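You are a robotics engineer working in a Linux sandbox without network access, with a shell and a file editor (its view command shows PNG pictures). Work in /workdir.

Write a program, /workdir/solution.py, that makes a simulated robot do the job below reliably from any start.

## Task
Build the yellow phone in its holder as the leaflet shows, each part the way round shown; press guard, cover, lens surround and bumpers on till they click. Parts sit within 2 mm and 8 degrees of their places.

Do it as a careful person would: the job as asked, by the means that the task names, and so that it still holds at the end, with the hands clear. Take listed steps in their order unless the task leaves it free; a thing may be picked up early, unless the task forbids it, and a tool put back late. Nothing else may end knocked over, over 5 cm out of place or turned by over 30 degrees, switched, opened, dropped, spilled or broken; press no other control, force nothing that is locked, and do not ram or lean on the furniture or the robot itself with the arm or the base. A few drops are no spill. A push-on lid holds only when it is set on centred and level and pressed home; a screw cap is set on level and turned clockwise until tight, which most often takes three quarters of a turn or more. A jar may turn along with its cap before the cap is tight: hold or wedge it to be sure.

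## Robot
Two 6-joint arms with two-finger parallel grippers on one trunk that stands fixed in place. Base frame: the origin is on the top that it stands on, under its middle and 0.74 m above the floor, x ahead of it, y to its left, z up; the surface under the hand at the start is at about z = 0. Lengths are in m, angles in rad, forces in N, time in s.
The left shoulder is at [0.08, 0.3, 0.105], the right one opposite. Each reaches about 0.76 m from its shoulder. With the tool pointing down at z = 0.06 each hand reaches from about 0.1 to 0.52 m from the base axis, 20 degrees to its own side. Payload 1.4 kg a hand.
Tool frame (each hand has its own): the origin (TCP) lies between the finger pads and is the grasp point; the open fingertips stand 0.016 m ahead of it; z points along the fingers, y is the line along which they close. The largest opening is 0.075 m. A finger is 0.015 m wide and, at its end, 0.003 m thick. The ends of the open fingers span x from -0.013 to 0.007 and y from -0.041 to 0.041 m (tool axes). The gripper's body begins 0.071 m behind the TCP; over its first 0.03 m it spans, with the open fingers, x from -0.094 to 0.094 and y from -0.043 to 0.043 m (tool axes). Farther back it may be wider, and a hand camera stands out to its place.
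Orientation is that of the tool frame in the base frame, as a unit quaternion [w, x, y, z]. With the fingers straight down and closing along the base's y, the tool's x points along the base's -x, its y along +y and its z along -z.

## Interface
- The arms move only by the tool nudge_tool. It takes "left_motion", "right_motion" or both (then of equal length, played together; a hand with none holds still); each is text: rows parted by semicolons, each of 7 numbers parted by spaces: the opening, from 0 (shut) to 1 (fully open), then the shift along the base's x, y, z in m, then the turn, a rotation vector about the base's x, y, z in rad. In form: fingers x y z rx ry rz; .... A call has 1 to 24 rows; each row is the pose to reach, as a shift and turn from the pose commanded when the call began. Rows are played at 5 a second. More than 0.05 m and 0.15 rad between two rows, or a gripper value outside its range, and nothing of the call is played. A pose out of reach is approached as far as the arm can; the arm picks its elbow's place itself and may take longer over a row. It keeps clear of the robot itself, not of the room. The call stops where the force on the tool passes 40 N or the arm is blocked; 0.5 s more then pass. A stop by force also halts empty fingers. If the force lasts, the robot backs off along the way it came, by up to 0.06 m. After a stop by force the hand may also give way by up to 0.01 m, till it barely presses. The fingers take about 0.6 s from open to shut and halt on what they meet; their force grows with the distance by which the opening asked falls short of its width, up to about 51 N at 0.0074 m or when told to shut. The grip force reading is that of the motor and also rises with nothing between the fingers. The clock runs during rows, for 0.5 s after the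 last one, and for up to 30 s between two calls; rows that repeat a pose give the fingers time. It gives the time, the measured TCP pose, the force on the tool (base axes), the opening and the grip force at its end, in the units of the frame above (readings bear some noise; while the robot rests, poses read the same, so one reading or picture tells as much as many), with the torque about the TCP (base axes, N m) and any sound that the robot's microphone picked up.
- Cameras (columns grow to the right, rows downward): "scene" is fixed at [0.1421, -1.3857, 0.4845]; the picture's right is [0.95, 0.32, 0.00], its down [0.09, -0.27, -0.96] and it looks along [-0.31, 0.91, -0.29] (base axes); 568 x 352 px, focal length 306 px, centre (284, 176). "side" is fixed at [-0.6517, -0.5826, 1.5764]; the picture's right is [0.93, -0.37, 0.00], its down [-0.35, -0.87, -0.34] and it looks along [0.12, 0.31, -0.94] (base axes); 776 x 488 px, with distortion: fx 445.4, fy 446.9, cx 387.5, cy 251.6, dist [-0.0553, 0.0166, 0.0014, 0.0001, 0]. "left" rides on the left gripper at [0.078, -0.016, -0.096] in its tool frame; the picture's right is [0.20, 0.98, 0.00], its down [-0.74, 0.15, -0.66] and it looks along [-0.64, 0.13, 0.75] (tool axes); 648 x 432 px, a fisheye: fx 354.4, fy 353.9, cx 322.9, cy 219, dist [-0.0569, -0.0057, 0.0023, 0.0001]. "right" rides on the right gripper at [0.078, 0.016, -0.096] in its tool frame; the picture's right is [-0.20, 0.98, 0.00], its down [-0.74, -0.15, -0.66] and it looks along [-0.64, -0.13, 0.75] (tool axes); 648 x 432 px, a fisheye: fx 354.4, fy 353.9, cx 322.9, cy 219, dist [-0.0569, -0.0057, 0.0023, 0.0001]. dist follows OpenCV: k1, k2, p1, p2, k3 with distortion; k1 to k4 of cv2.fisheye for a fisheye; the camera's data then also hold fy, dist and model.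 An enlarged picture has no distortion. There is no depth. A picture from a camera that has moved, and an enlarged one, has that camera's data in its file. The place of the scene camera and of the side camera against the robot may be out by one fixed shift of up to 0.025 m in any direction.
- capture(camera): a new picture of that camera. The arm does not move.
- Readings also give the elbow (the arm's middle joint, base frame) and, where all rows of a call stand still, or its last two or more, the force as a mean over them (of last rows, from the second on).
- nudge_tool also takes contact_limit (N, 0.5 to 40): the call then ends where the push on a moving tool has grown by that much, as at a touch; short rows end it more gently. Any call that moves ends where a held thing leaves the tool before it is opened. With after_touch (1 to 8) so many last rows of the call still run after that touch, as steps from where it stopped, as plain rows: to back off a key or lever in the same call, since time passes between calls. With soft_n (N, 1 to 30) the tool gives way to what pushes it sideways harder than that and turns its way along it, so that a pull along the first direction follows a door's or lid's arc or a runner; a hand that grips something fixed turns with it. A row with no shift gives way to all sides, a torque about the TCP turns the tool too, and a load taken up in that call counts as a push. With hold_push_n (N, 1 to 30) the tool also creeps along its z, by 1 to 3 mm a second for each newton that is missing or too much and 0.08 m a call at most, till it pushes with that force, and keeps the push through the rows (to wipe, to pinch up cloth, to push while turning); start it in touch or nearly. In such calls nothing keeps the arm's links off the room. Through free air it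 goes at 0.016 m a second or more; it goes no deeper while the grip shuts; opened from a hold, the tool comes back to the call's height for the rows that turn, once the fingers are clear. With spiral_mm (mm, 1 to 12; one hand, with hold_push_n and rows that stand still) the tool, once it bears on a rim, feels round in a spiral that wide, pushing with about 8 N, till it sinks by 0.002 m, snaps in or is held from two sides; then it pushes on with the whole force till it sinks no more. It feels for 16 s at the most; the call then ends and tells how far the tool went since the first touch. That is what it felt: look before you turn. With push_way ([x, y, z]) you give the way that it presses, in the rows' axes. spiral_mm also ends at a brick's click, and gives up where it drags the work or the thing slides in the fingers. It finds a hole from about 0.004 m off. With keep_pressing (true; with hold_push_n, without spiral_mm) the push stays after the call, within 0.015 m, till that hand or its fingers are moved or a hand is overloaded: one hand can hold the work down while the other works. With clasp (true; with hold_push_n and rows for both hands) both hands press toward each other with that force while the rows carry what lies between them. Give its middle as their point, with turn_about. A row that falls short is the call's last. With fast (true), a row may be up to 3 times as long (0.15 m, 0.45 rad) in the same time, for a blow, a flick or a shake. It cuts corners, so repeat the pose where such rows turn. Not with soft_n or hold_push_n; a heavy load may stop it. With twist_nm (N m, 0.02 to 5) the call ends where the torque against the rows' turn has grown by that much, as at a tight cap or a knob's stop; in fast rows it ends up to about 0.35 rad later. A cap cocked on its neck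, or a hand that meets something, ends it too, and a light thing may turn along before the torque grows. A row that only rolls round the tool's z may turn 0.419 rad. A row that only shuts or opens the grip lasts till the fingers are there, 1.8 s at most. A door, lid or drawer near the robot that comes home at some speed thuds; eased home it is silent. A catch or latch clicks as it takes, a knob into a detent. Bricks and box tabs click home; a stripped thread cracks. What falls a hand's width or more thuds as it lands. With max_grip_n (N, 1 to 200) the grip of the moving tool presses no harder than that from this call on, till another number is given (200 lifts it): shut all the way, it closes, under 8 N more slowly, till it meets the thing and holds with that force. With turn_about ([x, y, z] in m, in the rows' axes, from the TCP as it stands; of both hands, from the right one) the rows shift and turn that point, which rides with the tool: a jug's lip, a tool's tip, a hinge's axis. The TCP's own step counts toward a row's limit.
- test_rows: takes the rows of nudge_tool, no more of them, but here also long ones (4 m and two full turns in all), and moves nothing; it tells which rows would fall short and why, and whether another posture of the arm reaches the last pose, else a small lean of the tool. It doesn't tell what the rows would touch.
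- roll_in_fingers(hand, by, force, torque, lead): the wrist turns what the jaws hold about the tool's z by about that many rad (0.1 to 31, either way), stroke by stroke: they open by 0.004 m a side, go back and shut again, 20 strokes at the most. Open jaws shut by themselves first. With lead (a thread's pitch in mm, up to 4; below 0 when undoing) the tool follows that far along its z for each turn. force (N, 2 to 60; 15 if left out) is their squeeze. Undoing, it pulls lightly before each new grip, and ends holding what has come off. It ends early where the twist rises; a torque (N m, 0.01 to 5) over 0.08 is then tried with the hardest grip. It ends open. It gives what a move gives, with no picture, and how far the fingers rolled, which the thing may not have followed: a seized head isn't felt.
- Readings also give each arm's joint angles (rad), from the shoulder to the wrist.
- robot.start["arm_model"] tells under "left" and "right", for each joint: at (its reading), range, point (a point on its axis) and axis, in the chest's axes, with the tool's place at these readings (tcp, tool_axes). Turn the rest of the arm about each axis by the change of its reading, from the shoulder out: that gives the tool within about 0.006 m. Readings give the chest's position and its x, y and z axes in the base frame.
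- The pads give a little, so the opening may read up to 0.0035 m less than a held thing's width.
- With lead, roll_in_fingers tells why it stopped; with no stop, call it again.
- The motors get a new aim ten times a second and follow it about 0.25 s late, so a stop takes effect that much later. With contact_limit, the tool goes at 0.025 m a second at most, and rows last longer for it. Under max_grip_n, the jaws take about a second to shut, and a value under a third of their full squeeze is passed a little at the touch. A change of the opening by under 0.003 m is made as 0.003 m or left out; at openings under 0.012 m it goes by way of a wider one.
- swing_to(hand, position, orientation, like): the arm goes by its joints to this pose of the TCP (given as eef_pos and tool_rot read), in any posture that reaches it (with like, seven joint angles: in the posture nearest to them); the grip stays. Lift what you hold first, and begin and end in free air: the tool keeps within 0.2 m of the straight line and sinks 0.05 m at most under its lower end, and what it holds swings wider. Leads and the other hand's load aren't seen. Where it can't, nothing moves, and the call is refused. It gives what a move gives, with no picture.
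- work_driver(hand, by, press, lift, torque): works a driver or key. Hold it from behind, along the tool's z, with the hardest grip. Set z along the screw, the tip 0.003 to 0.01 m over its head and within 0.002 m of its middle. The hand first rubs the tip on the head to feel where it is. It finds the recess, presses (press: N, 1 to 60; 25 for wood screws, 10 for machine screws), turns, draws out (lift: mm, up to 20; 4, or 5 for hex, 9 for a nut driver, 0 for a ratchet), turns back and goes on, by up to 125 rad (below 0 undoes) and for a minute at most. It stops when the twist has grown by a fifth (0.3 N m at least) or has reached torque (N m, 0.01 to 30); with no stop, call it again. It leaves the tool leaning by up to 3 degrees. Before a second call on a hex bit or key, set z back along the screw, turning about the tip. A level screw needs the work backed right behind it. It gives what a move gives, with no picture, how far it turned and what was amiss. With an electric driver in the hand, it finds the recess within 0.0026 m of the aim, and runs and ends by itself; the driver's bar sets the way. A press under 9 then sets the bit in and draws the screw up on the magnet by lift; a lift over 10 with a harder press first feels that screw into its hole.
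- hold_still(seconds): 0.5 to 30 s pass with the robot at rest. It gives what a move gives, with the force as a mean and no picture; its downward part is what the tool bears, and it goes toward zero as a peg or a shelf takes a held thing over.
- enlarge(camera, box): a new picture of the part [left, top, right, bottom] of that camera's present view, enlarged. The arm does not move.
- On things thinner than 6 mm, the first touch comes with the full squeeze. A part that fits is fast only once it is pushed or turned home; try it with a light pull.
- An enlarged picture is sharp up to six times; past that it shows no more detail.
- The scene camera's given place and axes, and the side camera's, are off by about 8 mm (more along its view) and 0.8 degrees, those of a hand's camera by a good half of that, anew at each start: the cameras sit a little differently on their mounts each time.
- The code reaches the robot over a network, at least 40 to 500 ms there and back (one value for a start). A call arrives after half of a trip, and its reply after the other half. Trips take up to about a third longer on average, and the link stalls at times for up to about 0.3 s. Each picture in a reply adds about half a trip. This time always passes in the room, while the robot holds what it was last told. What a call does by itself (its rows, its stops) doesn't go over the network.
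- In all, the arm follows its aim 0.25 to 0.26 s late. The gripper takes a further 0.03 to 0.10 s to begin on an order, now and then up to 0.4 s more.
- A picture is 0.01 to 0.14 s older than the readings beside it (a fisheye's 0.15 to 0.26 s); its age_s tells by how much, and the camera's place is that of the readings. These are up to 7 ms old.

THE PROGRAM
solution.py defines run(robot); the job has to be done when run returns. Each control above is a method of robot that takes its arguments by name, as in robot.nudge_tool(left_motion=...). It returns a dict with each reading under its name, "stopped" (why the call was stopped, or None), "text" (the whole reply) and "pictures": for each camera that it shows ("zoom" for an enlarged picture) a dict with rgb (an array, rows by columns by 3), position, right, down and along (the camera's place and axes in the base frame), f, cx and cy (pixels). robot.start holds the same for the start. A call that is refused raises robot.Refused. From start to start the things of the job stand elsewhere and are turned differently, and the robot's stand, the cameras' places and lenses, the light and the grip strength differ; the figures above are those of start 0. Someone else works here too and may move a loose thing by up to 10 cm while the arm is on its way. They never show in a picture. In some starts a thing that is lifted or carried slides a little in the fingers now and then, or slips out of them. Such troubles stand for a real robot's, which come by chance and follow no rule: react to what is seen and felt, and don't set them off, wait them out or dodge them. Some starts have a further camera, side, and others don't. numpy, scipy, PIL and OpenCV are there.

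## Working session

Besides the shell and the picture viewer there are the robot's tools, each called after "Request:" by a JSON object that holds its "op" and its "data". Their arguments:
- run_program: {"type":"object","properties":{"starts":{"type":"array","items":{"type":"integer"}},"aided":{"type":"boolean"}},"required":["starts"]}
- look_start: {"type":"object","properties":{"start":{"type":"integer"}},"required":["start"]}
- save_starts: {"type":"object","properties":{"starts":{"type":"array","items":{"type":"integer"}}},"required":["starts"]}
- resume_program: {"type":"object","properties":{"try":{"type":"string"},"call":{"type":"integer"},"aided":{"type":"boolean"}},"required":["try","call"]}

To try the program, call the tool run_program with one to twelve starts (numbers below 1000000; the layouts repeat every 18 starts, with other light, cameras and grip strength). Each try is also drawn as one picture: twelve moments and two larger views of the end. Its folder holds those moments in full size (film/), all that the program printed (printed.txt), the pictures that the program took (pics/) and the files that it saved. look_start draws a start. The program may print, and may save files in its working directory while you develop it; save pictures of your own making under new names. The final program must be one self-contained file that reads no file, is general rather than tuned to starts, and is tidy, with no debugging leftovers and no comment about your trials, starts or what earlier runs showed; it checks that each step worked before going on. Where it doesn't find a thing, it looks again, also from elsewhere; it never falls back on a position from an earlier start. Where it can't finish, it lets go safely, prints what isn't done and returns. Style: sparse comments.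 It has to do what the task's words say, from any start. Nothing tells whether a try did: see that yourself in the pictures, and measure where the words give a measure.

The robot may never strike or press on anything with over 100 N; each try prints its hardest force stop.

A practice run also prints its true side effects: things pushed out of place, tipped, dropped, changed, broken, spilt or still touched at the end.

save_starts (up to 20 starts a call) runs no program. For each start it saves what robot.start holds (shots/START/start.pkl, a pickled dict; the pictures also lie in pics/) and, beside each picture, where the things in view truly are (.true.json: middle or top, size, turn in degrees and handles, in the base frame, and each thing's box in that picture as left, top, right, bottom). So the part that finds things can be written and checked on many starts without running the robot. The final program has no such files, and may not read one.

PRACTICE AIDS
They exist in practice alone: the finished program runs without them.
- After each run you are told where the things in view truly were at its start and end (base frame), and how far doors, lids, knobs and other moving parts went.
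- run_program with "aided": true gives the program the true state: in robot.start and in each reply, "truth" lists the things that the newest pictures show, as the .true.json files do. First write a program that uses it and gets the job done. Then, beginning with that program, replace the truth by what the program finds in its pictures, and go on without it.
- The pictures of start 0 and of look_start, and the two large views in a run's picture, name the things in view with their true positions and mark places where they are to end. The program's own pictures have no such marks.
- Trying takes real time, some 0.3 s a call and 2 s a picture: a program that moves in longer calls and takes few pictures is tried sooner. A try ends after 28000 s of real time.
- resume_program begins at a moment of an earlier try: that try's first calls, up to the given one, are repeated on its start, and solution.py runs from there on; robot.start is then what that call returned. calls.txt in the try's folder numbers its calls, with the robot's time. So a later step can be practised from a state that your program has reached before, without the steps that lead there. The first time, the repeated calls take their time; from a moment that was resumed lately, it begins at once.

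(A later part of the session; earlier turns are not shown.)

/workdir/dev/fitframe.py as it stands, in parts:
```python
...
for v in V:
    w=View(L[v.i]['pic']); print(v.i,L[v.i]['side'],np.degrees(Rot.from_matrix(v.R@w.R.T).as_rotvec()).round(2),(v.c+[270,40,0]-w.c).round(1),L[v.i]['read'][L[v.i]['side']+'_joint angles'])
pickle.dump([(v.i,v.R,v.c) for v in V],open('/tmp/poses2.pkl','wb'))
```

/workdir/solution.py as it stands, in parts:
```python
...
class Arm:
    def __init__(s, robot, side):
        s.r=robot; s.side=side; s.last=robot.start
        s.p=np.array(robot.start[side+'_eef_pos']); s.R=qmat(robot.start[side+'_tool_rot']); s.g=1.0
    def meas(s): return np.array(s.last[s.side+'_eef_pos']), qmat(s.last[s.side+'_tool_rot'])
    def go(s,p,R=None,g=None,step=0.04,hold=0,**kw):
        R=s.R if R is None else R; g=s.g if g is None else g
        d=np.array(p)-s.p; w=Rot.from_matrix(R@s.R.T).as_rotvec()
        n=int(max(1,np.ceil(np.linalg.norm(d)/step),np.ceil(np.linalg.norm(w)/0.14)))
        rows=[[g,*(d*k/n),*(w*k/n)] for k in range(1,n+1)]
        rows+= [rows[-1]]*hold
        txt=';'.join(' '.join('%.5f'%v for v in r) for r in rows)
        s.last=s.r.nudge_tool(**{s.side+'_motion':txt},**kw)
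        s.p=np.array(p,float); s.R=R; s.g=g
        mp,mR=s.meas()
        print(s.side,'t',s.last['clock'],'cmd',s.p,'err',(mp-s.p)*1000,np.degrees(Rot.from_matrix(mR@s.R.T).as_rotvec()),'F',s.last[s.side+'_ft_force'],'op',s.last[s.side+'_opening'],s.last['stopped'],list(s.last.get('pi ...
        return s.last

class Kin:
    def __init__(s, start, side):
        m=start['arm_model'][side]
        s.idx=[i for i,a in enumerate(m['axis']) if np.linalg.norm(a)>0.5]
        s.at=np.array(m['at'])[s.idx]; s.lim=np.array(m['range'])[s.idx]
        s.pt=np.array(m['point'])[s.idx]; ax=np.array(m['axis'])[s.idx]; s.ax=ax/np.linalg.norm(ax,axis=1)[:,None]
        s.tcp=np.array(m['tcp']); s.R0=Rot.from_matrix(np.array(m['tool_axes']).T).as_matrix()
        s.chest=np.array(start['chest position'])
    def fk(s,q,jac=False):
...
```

View /workdir/pics/a.jpg

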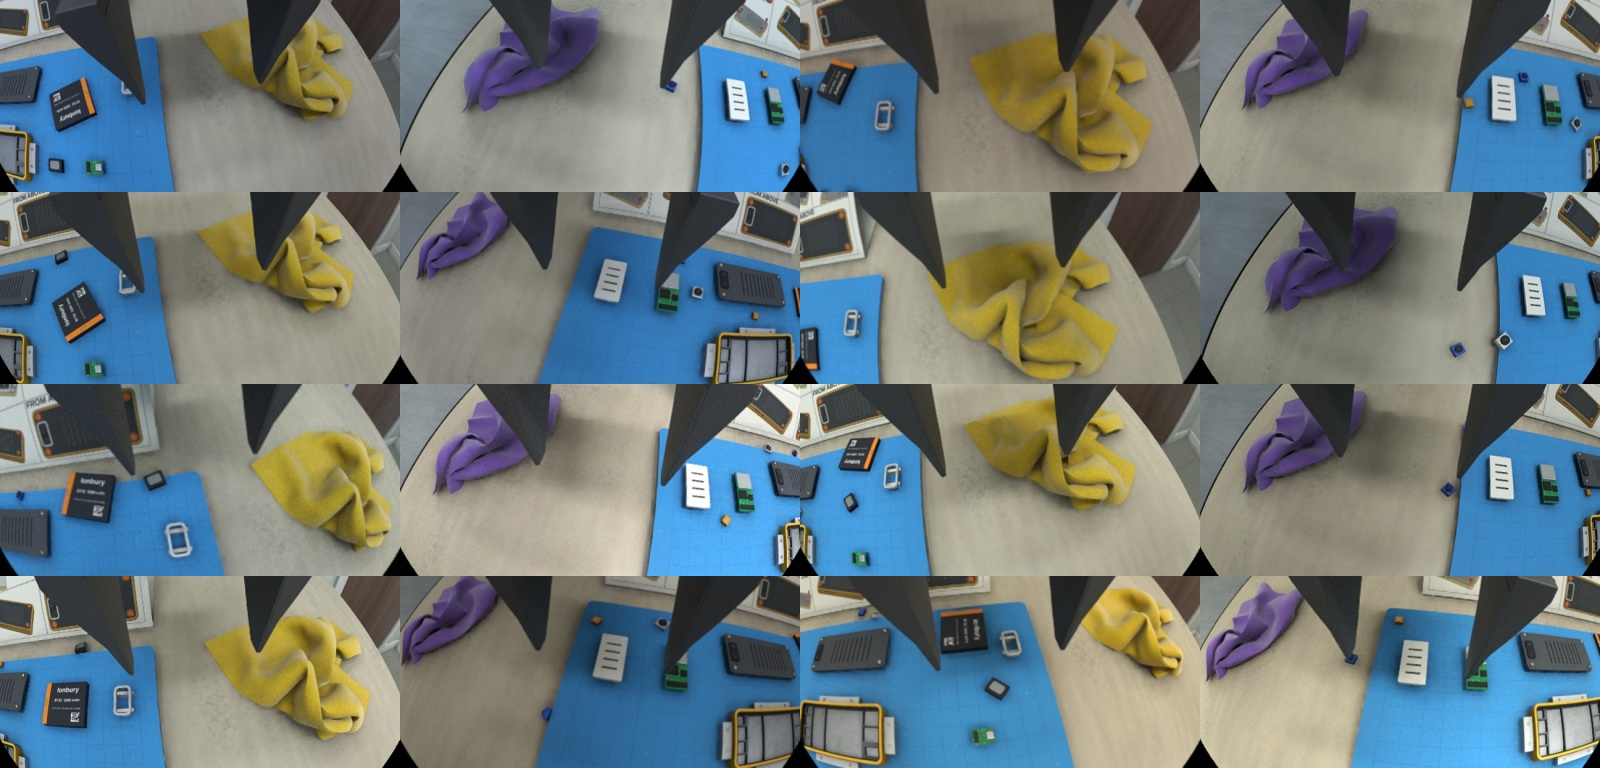

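```bash
mkdir -p /workdir/src && cd /workdir
cat > src/a_geometry.py <<'EOF'
"""Builds the yellow phone. Lengths are in mm and poses are 4 x 4 matrices.

Work axes: the origin lies on the table under the phone's middle, y points to its camera end.
Tool axes: the robot's, with the origin moved to the very end of the fingers.
"""
import cv2
import numpy as np
from scipy.optimize import least_squares
from scipy.spatial import ConvexHull
from scipy.spatial.transform import Rotation

X, Y, Z = np.eye(3)
DOWN = np.diag([-1.0, 1.0, -1.0])
DEG = np.pi / 180


class Trouble(Exception):
    """A step did not work out."""


def turn(v):
    """Rotation matrices of rotation vectors."""
    v = np.asarray(v, float)
    angle = np.linalg.norm(v, axis=-1)[..., None, None] + 1e-12
    k = np.cross(np.eye(3), v[..., None, :]) / angle
    return np.eye(3) + np.sin(angle) * k + (1 - np.cos(angle)) * k @ k


def rotvec(R):
    return Rotation.from_matrix(R).as_rotvec()


def pose(p=(0, 0, 0), R=np.eye(3)):
    p, R = np.asarray(p, float), np.asarray(R, float)
    T = np.zeros(np.broadcast_shapes(p.shape[:-1], R.shape[:-2]) + (4, 4))
    T[..., :3, :3], T[..., :3, 3], T[..., 3, 3] = R, p, 1
    return T


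inv = np.linalg.inv


def apply(T, points):
    return np.asarray(points, float) @ T[:3, :3].T + T[:3, 3]


def shifted(T, shift=(0, 0, 0), spin=(0, 0, 0)):
    """T shifted, and turned about its own origin, in the outer axes."""
    return pose(T[..., :3, 3] + shift, turn(spin) @ T[..., :3, :3])


def gap(A, B):
    """The shift and the turn that lead from B to A."""
    return np.concatenate([A[..., :3, 3] - B[..., :3, 3],
                           rotvec(A[..., :3, :3] @ np.swapaxes(B[..., :3, :3], -1, -2))], -1)


def norm(v):
    return np.linalg.norm(v, axis=-1)


def unit(v):
    return v / (norm(v)[..., None] + 1e-12)


def tilt_of(T):
    return np.arccos(np.clip(T[2, 2], -1, 1))


def solid(points):
    """The planes of the points' convex hull."""
    return np.unique(ConvexHull(points).equations.round(5), axis=0)


def box(x0, x1, y0, y1, z0, z1):
    return np.array([[-1, 0, 0, x0], [1, 0, 0, -x1], [0, -1, 0, y0], [0, 1, 0, -y1],
                     [0, 0, -1, z0], [0, 0, 1, -z1]], float)


def placed(solids, T):
    return [s @ inv(T) for s in solids]


def clearance(points, solids):
    """How far the points lie outside the solids; below 0 inside."""
    out = np.full(points.shape[:-1], 99.0)
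    for s in solids:
        out = np.minimum(out, (points @ s[:, :3].T + s[:, 3]).max(-1))
    return out


def hidden(points, eye, solids, skin=0.0):
    """Which points have one of the solids between them and the eye."""
    out = np.zeros(len(points), bool)
    ray = unit(eye - points)
    for s in solids:
        speed = ray @ s[:, :3].T + 1e-9
        t = -(points @ s[:, :3].T + s[:, 3] + skin) / speed
        out |= np.maximum(np.where(speed < 0, t, 0).max(1), 0) < np.where(speed > 0, t, 1e9).min(1)
    return out
EOF
cat > src/b_shapes.py <<'EOF'


class Block:
    """An upright block with rounded corners; a flat one is a mark on the block under it."""

    def __init__(self, size, z, colour, at=(0, 0), corner=0.0, bevel=0.0, side=None, hollow=False):
        self.half, self.z, self.at = np.array(size, float) / 2, z, np.array(at, float)
        self.corner, self.bevel = max(corner, bevel), bevel
        self.colour, self.side, self.hollow = colour, side or colour, hollow

    def outline(self, step):
        """Points round the block, with their outward normals and the length each stands for."""
        rows = []
        core = self.half - self.corner
        for k in range(4):
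            out = turn(Z * k * np.pi / 2)[:2, 0]
            along = np.array([-out[1], out[0]])
            depth, reach = abs(out) @ self.half, abs(along) @ core
            n = int(np.ceil(2 * reach / step - 1e-6))
            for t in (np.arange(n) + 0.5) / max(n, 1) * 2 - 1:
                rows.append([*(out * depth + along * reach * t), *out, 2 * reach / n])
            n = int(np.ceil(self.corner * np.pi / 2 / min(step, 2.0))) if self.corner > 0.8 else 0
            for a in (k + (np.arange(n) + 0.5) / max(n, 1)) * np.pi / 2:
                d = np.array([np.cos(a), np.sin(a)])
                rows.append([*((out + along) * core + d * self.corner), *d, self.corner * np.pi / 2 / n])
        rows = np.array(rows)
        flat = np.zeros((len(rows), 1))
        return np.hstack([rows[:, :2] + self.at, flat]), np.hstack([rows[:, 2:4], flat]), rows[:, 4]

    def planes(self):
        a = np.arange(0, 360, 22.5 if self.corner > 2 else 45 if self.corner > 0.8 else 90) * DEG
        n = np.c_[np.cos(a), np.sin(a)]
        reach = abs(n) @ (self.half - self.corner) + self.corner + n @ self.at
        return np.vstack([np.c_[n, 0 * a, -reach], [0, 0, -1, self.z[0]], [0, 0, 1, -self.z[1]]])

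    def covers(self, points):
        q = np.maximum(abs(points[:, :2] - self.at) - self.half + self.corner, 0)
        return norm(q) <= self.corner + 1e-6


class Shape:
    """Edges, coloured surface points and solids of a thing made of blocks."""

    def __init__(self, blocks, step=1.0, patch=1.2, walls=None):
        self.blocks = blocks
        self.solids = walls or [b.planes() for b in blocks if b.z[1] > b.z[0] and not b.hollow]
        self.edges = np.vstack([e for i in range(len(blocks)) for e in self.block_edges(i, step)])
        self.faces = np.vstack([f for i in range(len(blocks)) for f in self.block_faces(i, patch)])

    def block_edges(self, i, step):
        """Rows of: point, the normals of both faces, radius, kind, block."""
        b = self.blocks[i]
        P, N, _ = b.outline(step)
        N = -N if b.hollow else N
        up = np.tile(Z, (len(P), 1))

        def rows(points, n1, n2, radius, kind):
            return np.c_[points, n1, n2, np.tile([radius, kind, i], (len(points), 1))]

        if b.z[0] == b.z[1]:
            yield rows(P + Z * b.z[1], up, N, 0, FOOT)
            return
        yield rows(P - N * b.bevel + Z * (b.z[1] - b.bevel), up, N, b.bevel, RIDGE)
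        if i == 0:
            yield rows(P - N * b.bevel + Z * (b.z[0] + b.bevel), -up, N, b.bevel, RIDGE)
        else:
            yield rows(P + Z * b.z[0], N, up, 0, FOOT)
        heights = np.arange(b.z[0] + 1, b.z[1] - 0.7, step)[:, None]
        if len(heights) and not b.hollow:
            for sx, sy in ((1, 1), (1, -1), (-1, 1), (-1, -1)):
                axis = np.r_[b.at + (b.half - b.corner) * (sx, sy), 0] + heights * Z
                yield rows(axis, 0 * axis + sx * X, 0 * axis + sy * Y, b.corner, RIDGE)

    def block_faces(self, i, step):
        """Rows of: point, normal, area, colour."""
        b = self.blocks[i]
        if b.colour is None:
            yield np.zeros((0, 8))
            return

        def rows(points, normal, area, colour):
            return np.c_[points, normal + 0 * points, area + 0 * points[:, 0], np.full(len(points), colour)]

        n = np.ceil(2 * b.half / step).astype(int)
        grid = (np.mgrid[:n[0], :n[1]].reshape(2, -1).T + 0.5) / n * 2 * b.half - b.half + b.at
        grid = np.c_[grid, np.zeros(len(grid))]
        grid = grid[b.covers(grid)]
        top = grid
        for later in self.blocks[i + 1:]:
            if later.z[1] >= b.z[1] >= later.z[0]:
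                top = top[~later.covers(top)]
        yield rows(top + Z * b.z[1], Z, np.prod(2 * b.half / n), b.colour)
        if i == 0:
            yield rows(grid + Z * b.z[0], -Z, np.prod(2 * b.half / n), b.side)
        height = b.z[1] - b.z[0]
        P, N, length = b.outline(step)
        for k in range(levels := int(np.ceil(height / step))):
            yield rows(P + Z * (b.z[0] + height * (k + 0.5) / levels), N, length * height / levels, b.side)

    def visible_edges(self, T, eye, others=()):
        """Points, tangents, a direction out of the thing, whether on its silhouette, and rows."""
        eye_here = apply(inv(T), eye)
        E = self.edges
        P, n1, n2, radius = E[:, :3], E[:, 3:6], E[:, 6:9], E[:, 9:10]
        ray = unit(eye_here - P)
        f1, f2 = (ray * n1).sum(1), (ray * n2).sum(1)
        tangent = np.cross(n1, n2)
        ridge = E[:, 10] == RIDGE
        rim = ridge & (f1 * f2 < 0)
        crease = ridge & (np.minimum(f1, f2) > 0.12) & (radius[:, 0] < 0.9)
        out = unit(np.cross(tangent, ray))
        out *= np.sign((out * np.where(rim[:, None], n1 + n2, n2 - n1 * ridge[:, None])).sum(1))[:, None]
        out[~ridge] *= np.sign((out * (n2 * (n1[:, 2:] > 0.5) + n1 * (n1[:, 2:] < 0.5))).sum(1))[~ridge, None]
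        P = P + radius * np.where(rim[:, None], out, unit(n1 + n2))
        rows = np.flatnonzero(rim | crease | (~ridge & (f1 > 0.1)))
        rows = rows[~hidden(P[rows], eye_here, self.solids, 0.12)]
        rows = rows[~hidden(apply(T, P[rows]), eye, others)]
        R = T[:3, :3].T
        return apply(T, P[rows]), tangent[rows] @ R, out[rows] @ R, rim[rows], rows

    def visible_faces(self, T, eye, others=()):
        """Points, the area that each shows, its colour and how far it faces up."""
        eye_here = apply(inv(T), eye)
        F = self.faces
        facing = (unit(eye_here - F[:, :3]) * F[:, 3:6]).sum(1)
        rows = np.flatnonzero(facing > 0.05)
        rows = rows[~hidden(F[rows, :3], eye_here, self.solids, 0.12)]
        rows = rows[~hidden(apply(T, F[rows, :3]), eye, others)]
        return apply(T, F[rows, :3]), F[rows, 6] * facing[rows], F[rows, 7].astype(int), F[rows, 3:6] @ T[2, :3]


RIDGE, FOOT = 0, 1
EOF
cat > src/c_view.py <<'EOF'


class View:
    """A picture with its camera's pose in the work axes."""

    def __init__(self, picture, T):
        self.rgb, self.T = picture.get('rgb'), T
        self.f = np.array([picture['f'], picture.get('fy', picture['f'])])
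        self.centre = np.array([picture['cx'], picture['cy']]) - 0.5
        self.dist = picture.get('dist')
        self.blurred = {}

    @property
    def eye(self):
        return self.T[:3, 3]

    def project(self, points):
        v = (points - self.eye) @ self.T[:3, :3]
        if self.dist is None:
            return v[..., :2] / np.maximum(v[..., 2:], 1e-3) * self.f + self.centre
        r = norm(v[..., :2]) + 1e-9
        a = np.arctan2(r, v[..., 2])
        a = a * np.polyval([*self.dist[::-1], 1], np.minimum(a * a, 2))
        return v[..., :2] * (a / r)[..., None] * self.f + self.centre

    def inside(self, uv, margin=2):
        return ((uv >= margin) & (uv < np.array(self.rgb.shape[1::-1]) - 1 - margin)).all(-1)

    def pixels_per_mm(self, point):
        across = unit(np.cross(point - self.eye, self.T[:3, 1]))
        return norm(self.project(point + across) - self.project(point))

    def smooth(self, sigma):
        sigma = max(round(2 * sigma) / 2, 0.7)
        if sigma not in self.blurred:
            self.blurred[sigma] = cv2.GaussianBlur(self.rgb.astype(np.float32), (0, 0), sigma)
        return self.blurred[sigma]

    def from_above(self, middle, size, mm):
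        """The picture laid on a level plane; gives colours, the cells' points and which are seen."""
        axes = [np.arange(-s / 2, s / 2 + 1e-6, mm) for s in size]
        points = np.stack(np.meshgrid(*axes, [0], indexing='ij'), -1)[:, :, 0] + middle
        uv = self.project(points)
        seen = self.inside(uv) & (unit(points - self.eye) @ self.T[:3, 2] > 0.62)
        return sample(self.smooth(0.4 * mm * self.pixels_per_mm(np.asarray(middle, float))), uv), points, seen


def sample(image, uv):
    """Interpolated image values at a table of pixel positions."""
    return cv2.remap(image, np.ascontiguousarray(uv, np.float32), None, cv2.INTER_LINEAR,
                     borderMode=cv2.BORDER_REPLICATE)


def yellowness(rgb):
    return (rgb[..., 0] + rgb[..., 1]) / 2 - rgb[..., 2] - 2 * np.maximum(0, rgb[..., 0] - 1.6 * rgb[..., 1])


def find_edges(view, points, tangents, outward, reach, contrast):
    """For each model point the best step in the picture across its edge, within reach (mm)."""
    uv = view.project(points)
    along = unit(view.project(points + 0.1 * tangents) - uv)
    normal = along[:, ::-1] * (1, -1)
    normal *= np.sign(((view.project(points + 0.1 * outward) - uv) * normal).sum(1))[:, None]
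    scale = view.pixels_per_mm(points.mean(0))
    span = max(reach * scale, 1.5)
    step = max(0.5, span / 12)
    s = np.arange(-round(span / step) - 4, round(span / step) + 5) * step
    line = uv[:, None] + normal[:, None] * s[:, None]
    image = view.smooth(1.3 * step)
    profile = sum(sample(image, line + along[:, None] * k * max(1.2, 0.2 * scale)) for k in (-1, 0, 1)) / 3
    strength = contrast(profile[:, :-6], profile[:, 6:])
    s = s[3:-3]
    peak = np.zeros_like(strength)
    inner = strength[:, 1:-1]
    peak[:, 1:-1] = np.maximum(inner, 0) * ((inner >= strength[:, 2:]) & (inner >= strength[:, :-2]))
    best = np.clip((np.sqrt(peak) * (1 - 0.5 * (s / s[-1]) ** 2)).argmax(1), 1, len(s) - 2)
    i = np.arange(len(uv))
    a, b, c = strength[i, best - 1], strength[i, best], strength[i, best + 1]
    offset = s[best] + step * np.clip(0.5 * (a - c) / np.minimum(a - 2 * b + c, -1e-3), -0.5, 0.5)
    seen = view.inside(line[:, 0]) & view.inside(line[:, -1])
    return uv + normal * offset[:, None], normal, peak[i, best] * seen, seen, scale


class Fit:
    """A pose refined on picture edges, with its information matrix and the share of edges met."""

    def __init__(self, view, edges, T, doubt, reaches, prior=None):
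        prior = T if prior is None else prior
        stiffness = np.diag(np.asarray(doubt, float) ** -2) if np.ndim(doubt) == 1 else inv(doubt)
        self.T, self.support, self.count, self.information = T, 0.0, 0, np.zeros((6, 6))
        for reach in reaches:
            points, tangents, outward, trust, contrast = edges(self.T)
            if len(points) < 8:
                return
            found, normal, strength, seen, scale = find_edges(view, points, tangents, outward, reach, contrast)
            body = apply(inv(self.T), points)
            weight = trust * np.clip((strength - 5) / 20, 0, 1)
            sigma = max(reach / 4, 0.35 / scale, 0.05)
            for _ in range(4):
                points = apply(self.T, body)
                uv = view.project(points)
                miss = ((found - uv) * normal).sum(1) / scale
                slope = np.stack([((view.project(points + 0.01 * e) - uv) * normal).sum(1)
                                  for e in np.eye(3)], 1) / (0.01 * scale)
                J = np.hstack([slope, np.cross(points - self.T[:3, 3], slope)])
                w = weight / (1 + (miss / (1.5 * sigma)) ** 2) ** 2 / (3 * sigma) ** 2
                self.information = J.T * w @ J
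                move = np.linalg.solve(self.information + stiffness,
                                       J.T @ (w * miss) + stiffness @ gap(prior, self.T))
                self.T = shifted(self.T, move[:3], move[3:])
            met = (strength > 9) & (abs(miss) < max(0.2, 0.8 / scale))
            self.count = int(met.sum())
            self.support = (trust * met).sum() / max((trust * seen).sum(), 1)
        self.covariance = inv(self.information + stiffness)
EOF
cat > src/e_arm.py <<'EOF'


TIP = pose(16 * Z)
OPEN = 75.0


def reading_pose(reply, side):
    w, x, y, z = reply[side + '_tool_rot']
    return pose(np.array(reply[side + '_eef_pos']) * 1000, Rotation.from_quat([x, y, z, w]).as_matrix()) @ TIP


class Chain:
    """The joints of one arm, as read. Works on stacks of postures too."""

    def __init__(self, start, side):
        m = {k: np.array(v) for k, v in start['arm_model'][side].items()}
        self.used = norm(m['axis']) > 0.5
        self.zero, self.limits = m['at'][self.used], m['range'][self.used]
        chest = np.array(start['chest position']) * 1000
        self.points, self.axes = m['point'][self.used] * 1000 + chest, unit(m['axis'][self.used])
        self.tool = pose(m['tcp'] * 1000 + chest, Rotation.from_matrix(m['tool_axes'].T).as_matrix()) @ TIP

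    def forward(self, q):
        """The tool's pose and its Jacobian."""
        T = pose(np.zeros(q.shape[:-1] + (3,)))
        axes, points = [], []
        for i, (axis, point) in enumerate(zip(self.axes, self.points)):
            axes.append(T[..., :3, :3] @ axis)
            points.append(T[..., :3, :3] @ point + T[..., :3, 3])
            R = turn(axis * (q[..., i:i + 1] - self.zero[i]))
            T = T @ pose(point - R @ point, R)
        T = T @ self.tool
        columns = [np.concatenate([np.cross(a, T[..., :3, 3] - p), a], -1) for a, p in zip(axes, points)]
        return T, np.stack(columns, -1)

    def inverse(self, T, q=None):
        """Joint angles for T, and whether they reach it."""
        if q is None:
            q = np.zeros(T.shape[:-2] + (6,)) + self.zero
            wrist = (T @ (inv(self.tool) @ np.r_[self.points[5], 1]))[..., :3] - self.points[0]
            bearing = np.arctan2(wrist[..., 1], wrist[..., 0])
            roll = np.arctan2(-T[..., 0, 1], T[..., 1, 1]) - bearing
            q[..., 0] = bearing * self.axes[0, 2]
            q[..., 5] = ((roll + np.pi) % (2 * np.pi) - np.pi) * np.sign(self.axes[5, 2])
        for _ in range(16):
            now, J = self.forward(q)
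            scale = np.array([1, 1, 1, 200, 200, 200])
            miss, J = gap(T, now) * scale, J * scale[:, None]
            if abs(miss).max() < 0.005:
                break
            Jt = np.swapaxes(J, -1, -2)
            step = np.linalg.solve(Jt @ J + 4 * np.eye(6), Jt @ miss[..., None])[..., 0]
            q = q + step * np.minimum(1, 0.4 / (abs(step).max(-1, keepdims=True) + 1e-9))
        return q, abs(miss).max(-1) < 0.1

    def margin(self, q):
        """The angle left to the nearest joint limit or to the stretched elbow."""
        return np.minimum(np.minimum(q - self.limits[:, 0], self.limits[:, 1] - q).min(-1), (q[..., 2] - 0.5) / 2)


class Arm:
    """One arm with its camera. Poses are true ones, in the work axes."""

    # Joint offsets, sag of the three pitch joints, the camera's turn on its mount, the base's shift.
    DOUBT = np.r_[[3 * DEG] * 6, [4 * DEG / 1000] * 3, [0.4 * DEG] * 3, 12, 12, 2]

    def __init__(self, robot, side):
        self.robot, self.side = robot, side
        self.chain = Chain(robot.start, side)
        self.lens = {k: v for k, v in robot.start['pictures'][side].items() if k != 'rgb'}
        self.lens_pose = inv(reading_pose(robot.start, side)) @ self.picture_pose(self.lens)
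        self.base = pose()
        self.errors = np.zeros(len(self.DOUBT))
        self.sightings = []
        self.local = np.zeros(6)
        self.grip = OPEN
        self.note(robot.start)
        self.aim = self.read

    @staticmethod
    def picture_pose(p):
        return pose(p['position'] * 1000, Rotation.from_matrix(np.c_[p['right'], p['down'], p['along']]).as_matrix())

    def note(self, reply):
        self.reply = reply
        joints = np.array(reply[self.side + '_joint angles'])[self.chain.used]
        self.read = reading_pose(reply, self.side)
        # The joints give the orientation more finely than the rounded quaternion.
        self.read[:3, :3] = self.chain.forward(joints)[0][:3, :3]
        self.q = self.chain.inverse(self.read, joints)[0]
        self.opening = reply[self.side + '_opening'] * 1000
        self.force = np.array(reply[self.side + '_ft_force'])

    def bend(self, q, errors):
        bend = np.zeros(q.shape) + errors[:6]
        bend[..., 1:4] += errors[6:9] * self.chain.forward(q)[1][..., 2, 1:4]
        return bend

    def true_pose(self, q, errors):
        return self.base @ pose(errors[12:]) @ self.chain.forward(q + self.bend(q, errors))[0]

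    def mount(self, errors):
        return self.lens_pose @ pose(R=turn(errors[9:12]))

    @property
    def tool(self):
        return shifted(self.true_pose(self.q, self.errors), self.local[:3], self.local[3:])

    @property
    def camera(self):
        return self.tool @ self.mount(self.errors)

    def joints_for(self, T):
        """The readings at which the tool truly is at T, and their margin to the limits."""
        T = inv(self.base @ pose(self.errors[12:])) @ shifted(T, -self.local[:3], -self.local[3:])
        true, reached = self.chain.inverse(T)
        q = true - self.bend(true - self.bend(true, self.errors), self.errors)
        return q, np.where(reached, self.chain.margin(q), -9)

    def calibrate(self):
        """Fits the arm's errors to the camera poses that were seen."""
        q, seen, weights = (np.array(column) for column in zip(*self.sightings))

        def misses(errors):
            tools = self.true_pose(q, errors)
            miss = weights @ gap(seen @ inv(self.mount(errors)), tools)[..., None]
            return np.r_[miss.ravel(), errors / self.DOUBT]

        self.errors = least_squares(misses, self.errors, x_scale=self.DOUBT, loss='soft_l1', f_scale=2.5).x

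    def play(self, path, grip=None, **options):
        """Plays read poses as rows, and keeps track of what is commanded."""
        grips = np.broadcast_to(self.grip if grip is None else grip, len(path))
        steps = gap(np.array(path) @ inv(TIP), self.aim @ inv(TIP)) / [1000, 1000, 1000, 1, 1, 1]
        rows = ';'.join(' '.join(f'{v:.5f}' for v in (g / OPEN, *s)) for g, s in zip(grips, steps))
        self.note(self.robot.nudge_tool(**{self.side + '_motion': rows}, **options))
        self.aim, self.grip = path[-1], grips[-1]
        off = gap(self.aim, self.read)
        whole = not (self.reply['stopped'] or 'out of reach' in self.reply['text']
                     or norm(off[:3]) > 25 or norm(off[3:]) > 0.08)
        if not whole:
            self.aim = self.read
        return whole

    def reading_for(self, T):
        q, margin = self.joints_for(T)
        if np.min(margin) < -0.02:
            raise Trouble(f'the {self.side} hand cannot reach {T[..., :3, 3].round()}')
        return self.chain.forward(q)[0]

    def line(self, T, grip=None, pace=30.0, rest=0, **options):
        """A short straight move."""
        step = gap(self.reading_for(T), self.aim)
        n = int(np.clip(np.ceil(max(norm(step[:3]) / pace, norm(step[3:]) / 0.12)), 1, 24 - rest))
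        path = [shifted(self.aim, *(step * k / n).reshape(2, 3)) for k in range(1, n + 1)]
        return self.play(path + path[-1:] * rest, grip, **options)

    def travel(self, T, grip=None, rest=1):
        """A move by the joints that sinks no lower than its ends."""
        self.local = np.zeros(6)
        goal = self.reading_for(T)
        for _ in range(4):
            q0, q1 = self.chain.inverse(self.aim, self.q)[0], self.chain.inverse(goal)[0]
            ends = self.true_pose(np.array([q0, q1]), self.errors)[:, 2, 3]
            share = np.linspace(0, 1, 200)
            q = q0 + (q1 - q0) * share[:, None]
            path = self.chain.forward(q)[0]
            path[:, 2, 3] += ends[0] + (ends[1] - ends[0]) * share - self.true_pose(q, self.errors)[:, 2, 3]
            steps = gap(path[1:] @ inv(TIP), path[:-1] @ inv(TIP))
            length = np.r_[0, np.cumsum(np.maximum(norm(steps[:, :3]) / 42, norm(steps[:, 3:]) / 0.13))]
            n = max(int(np.ceil(length[-1])), 1)
            rows = list(path[np.searchsorted(length, length[-1] * np.arange(1, n) / n)]) + [goal] * (1 + rest)
            if self.play(rows[:20], grip) and len(rows) <= 20:
                return
        raise Trouble(f'the {self.side} hand did not get to {T[:3, 3].round()}')

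    def circle(self, T, radii, rise=0.6, grip=None, **options):
        """Goes round T at the given radii; dying circles free the joints from their friction."""
        middle = self.reading_for(T)
        angles = np.arange(len(radii)) * np.pi / 2
        ways = np.c_[np.cos(angles), np.sin(angles), rise * np.cos(angles + 1)] * np.array(radii)[:, None]
        return self.play([shifted(middle, way) for way in ways], grip, **options)

    def fingers(self, grip, **options):
        return self.play([self.aim] * 2, grip, **options)

    def look(self, point=None, radius=40.0):
        """A picture of the whole view, or an enlarged one of so many mm round a point."""
        if point is None:
            return View(self.robot.capture(camera=self.side)['pictures'][self.side], self.camera)
        whole = View(self.lens, self.camera)
        size = np.array(self.robot.start['pictures'][self.side]['rgb'].shape[1::-1])
        half = np.clip(radius * whole.f[0] / norm(point - whole.eye), 54, 200)
        middle = np.clip(whole.project(np.asarray(point, float)), half, size - half)
        area = [int(v) for v in (*(middle - half), *(middle + half))]
        return View(self.robot.enlarge(camera=self.side, box=area)['pictures']['zoom'], self.camera)
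EOF
cat > build.sh <<'EOF'
#!/bin/bash
# ./build.sh            -> final solution.py
# ./build.sh dev/x.py   -> solution.py with dev additions
cd /workdir; cat src/*.py > lib.py; cat lib.py "$@" > solution.py; python3 -m py_compile solution.py && wc -l solution.py
EOF
chmod +x build.sh; grep -m1 -A12 "" runs/008_start1/calls.txt | head -3
```

```text
1 2.0 s nudge_tool
2 3.2 s nudge_tool
3 3.2 s capture
```

```bash
cd /workdir && ls -la . src dev runs && cat build.sh
```

```text
.:
total 76
drwxr-xr-x  8 agent agent  4096 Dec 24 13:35 .
drwxr-xr-x 22 root  root   4096 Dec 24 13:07 ..
-rwxr-xr-x  1 agent agent   237 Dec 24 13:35 build.sh
drwxr-xr-x  2 agent agent  4096 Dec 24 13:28 dev
drwxr-xr-x  2 agent agent  4096 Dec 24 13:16 pics
drwxr-xr-x 12 agent agent  4096 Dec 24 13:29 runs
drwxr-xr-x 20 agent agent  4096 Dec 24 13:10 shots
-rw-r--r--  1 agent agent  5418 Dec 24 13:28 solution.py
drwxr-xr-x  2 agent agent  4096 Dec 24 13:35 src
drwxr-xr-x  3 agent agent  4096 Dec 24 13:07 start0
-rw-r--r--  1 agent agent 27348 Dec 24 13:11 truth_all.txt

dev:
total 52
drwxr-xr-x 2 agent agent 4096 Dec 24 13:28 .
drwxr-xr-x 8 agent agent 4096 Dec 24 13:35 ..
-rw-r--r-- 1 agent agent 4021 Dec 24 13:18 base0.py
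-rw-r--r-- 1 agent agent  955 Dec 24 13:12 e1.py
-rw-r--r-- 1 agent agent 1057 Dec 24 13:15 e2.py
-rw-r--r-- 1 agent agent  395 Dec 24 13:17 e3.py
-rw-r--r-- 1 agent agent  978 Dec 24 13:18 e4.py
-rw-r--r-- 1 agent agent 2253 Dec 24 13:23 e5.py
-rw-r--r-- 1 agent agent 1397 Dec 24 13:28 e6.py
-rw-r--r-- 1 agent agent 2831 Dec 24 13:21 fitframe.py
-rw-r--r-- 1 agent agent  592 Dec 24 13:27 lsheet.py
-rw-r--r-- 1 agent agent  905 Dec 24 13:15 sheet.py
-rw-r--r-- 1 agent agent 2855 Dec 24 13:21 vis0.py

runs:
total 48
drwxr-xr-x 12 agent agent 4096 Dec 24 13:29 .
drwxr-xr-x  8 agent agent 4096 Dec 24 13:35 ..
drwxr-xr-x  3 agent agent 4096 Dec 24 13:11 002_start1
drwxr-xr-x  4 agent agent 4096 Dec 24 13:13 003_start0
drwxr-xr-x  4 agent agent 4096 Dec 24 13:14 004_start0
drwxr-xr-x  4 agent agent 4096 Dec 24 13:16 005_start0
drwxr-xr-x  4 agent agent 4096 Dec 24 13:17 006_start0
drwxr-xr-x  4 agent agent 4096 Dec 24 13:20 007_start1
drwxr-xr-x  4 agent agent 4096 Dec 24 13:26 008_start1
drwxr-xr-x  4 agent agent 4096 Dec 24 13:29 009_start0
drwxr-xr-x  4 agent agent 4096 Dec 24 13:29 009_start1
drwxr-xr-x  4 agent agent 4096 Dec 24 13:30 009_start2

src:
total 40
drwxr-xr-x 2 agent agent 4096 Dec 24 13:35 .
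drwxr-xr-x 8 agent agent 4096 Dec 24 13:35 ..
-rw-r--r-- 1 agent agent 2882 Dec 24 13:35 a_geometry.py
-rw-r--r-- 1 agent agent 6506 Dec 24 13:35 b_shapes.py
-rw-r--r-- 1 agent agent 5623 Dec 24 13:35 c_view.py
-rw-r--r-- 1 agent agent 9534 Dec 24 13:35 e_arm.py
#!/bin/bash
# ./build.sh            -> final solution.py
# ./build.sh dev/x.py   -> solution.py with dev additions
cd /workdir; cat src/*.py > lib.py; cat lib.py "$@" > solution.py; python3 -m py_compile solution.py && wc -l solution.py
```

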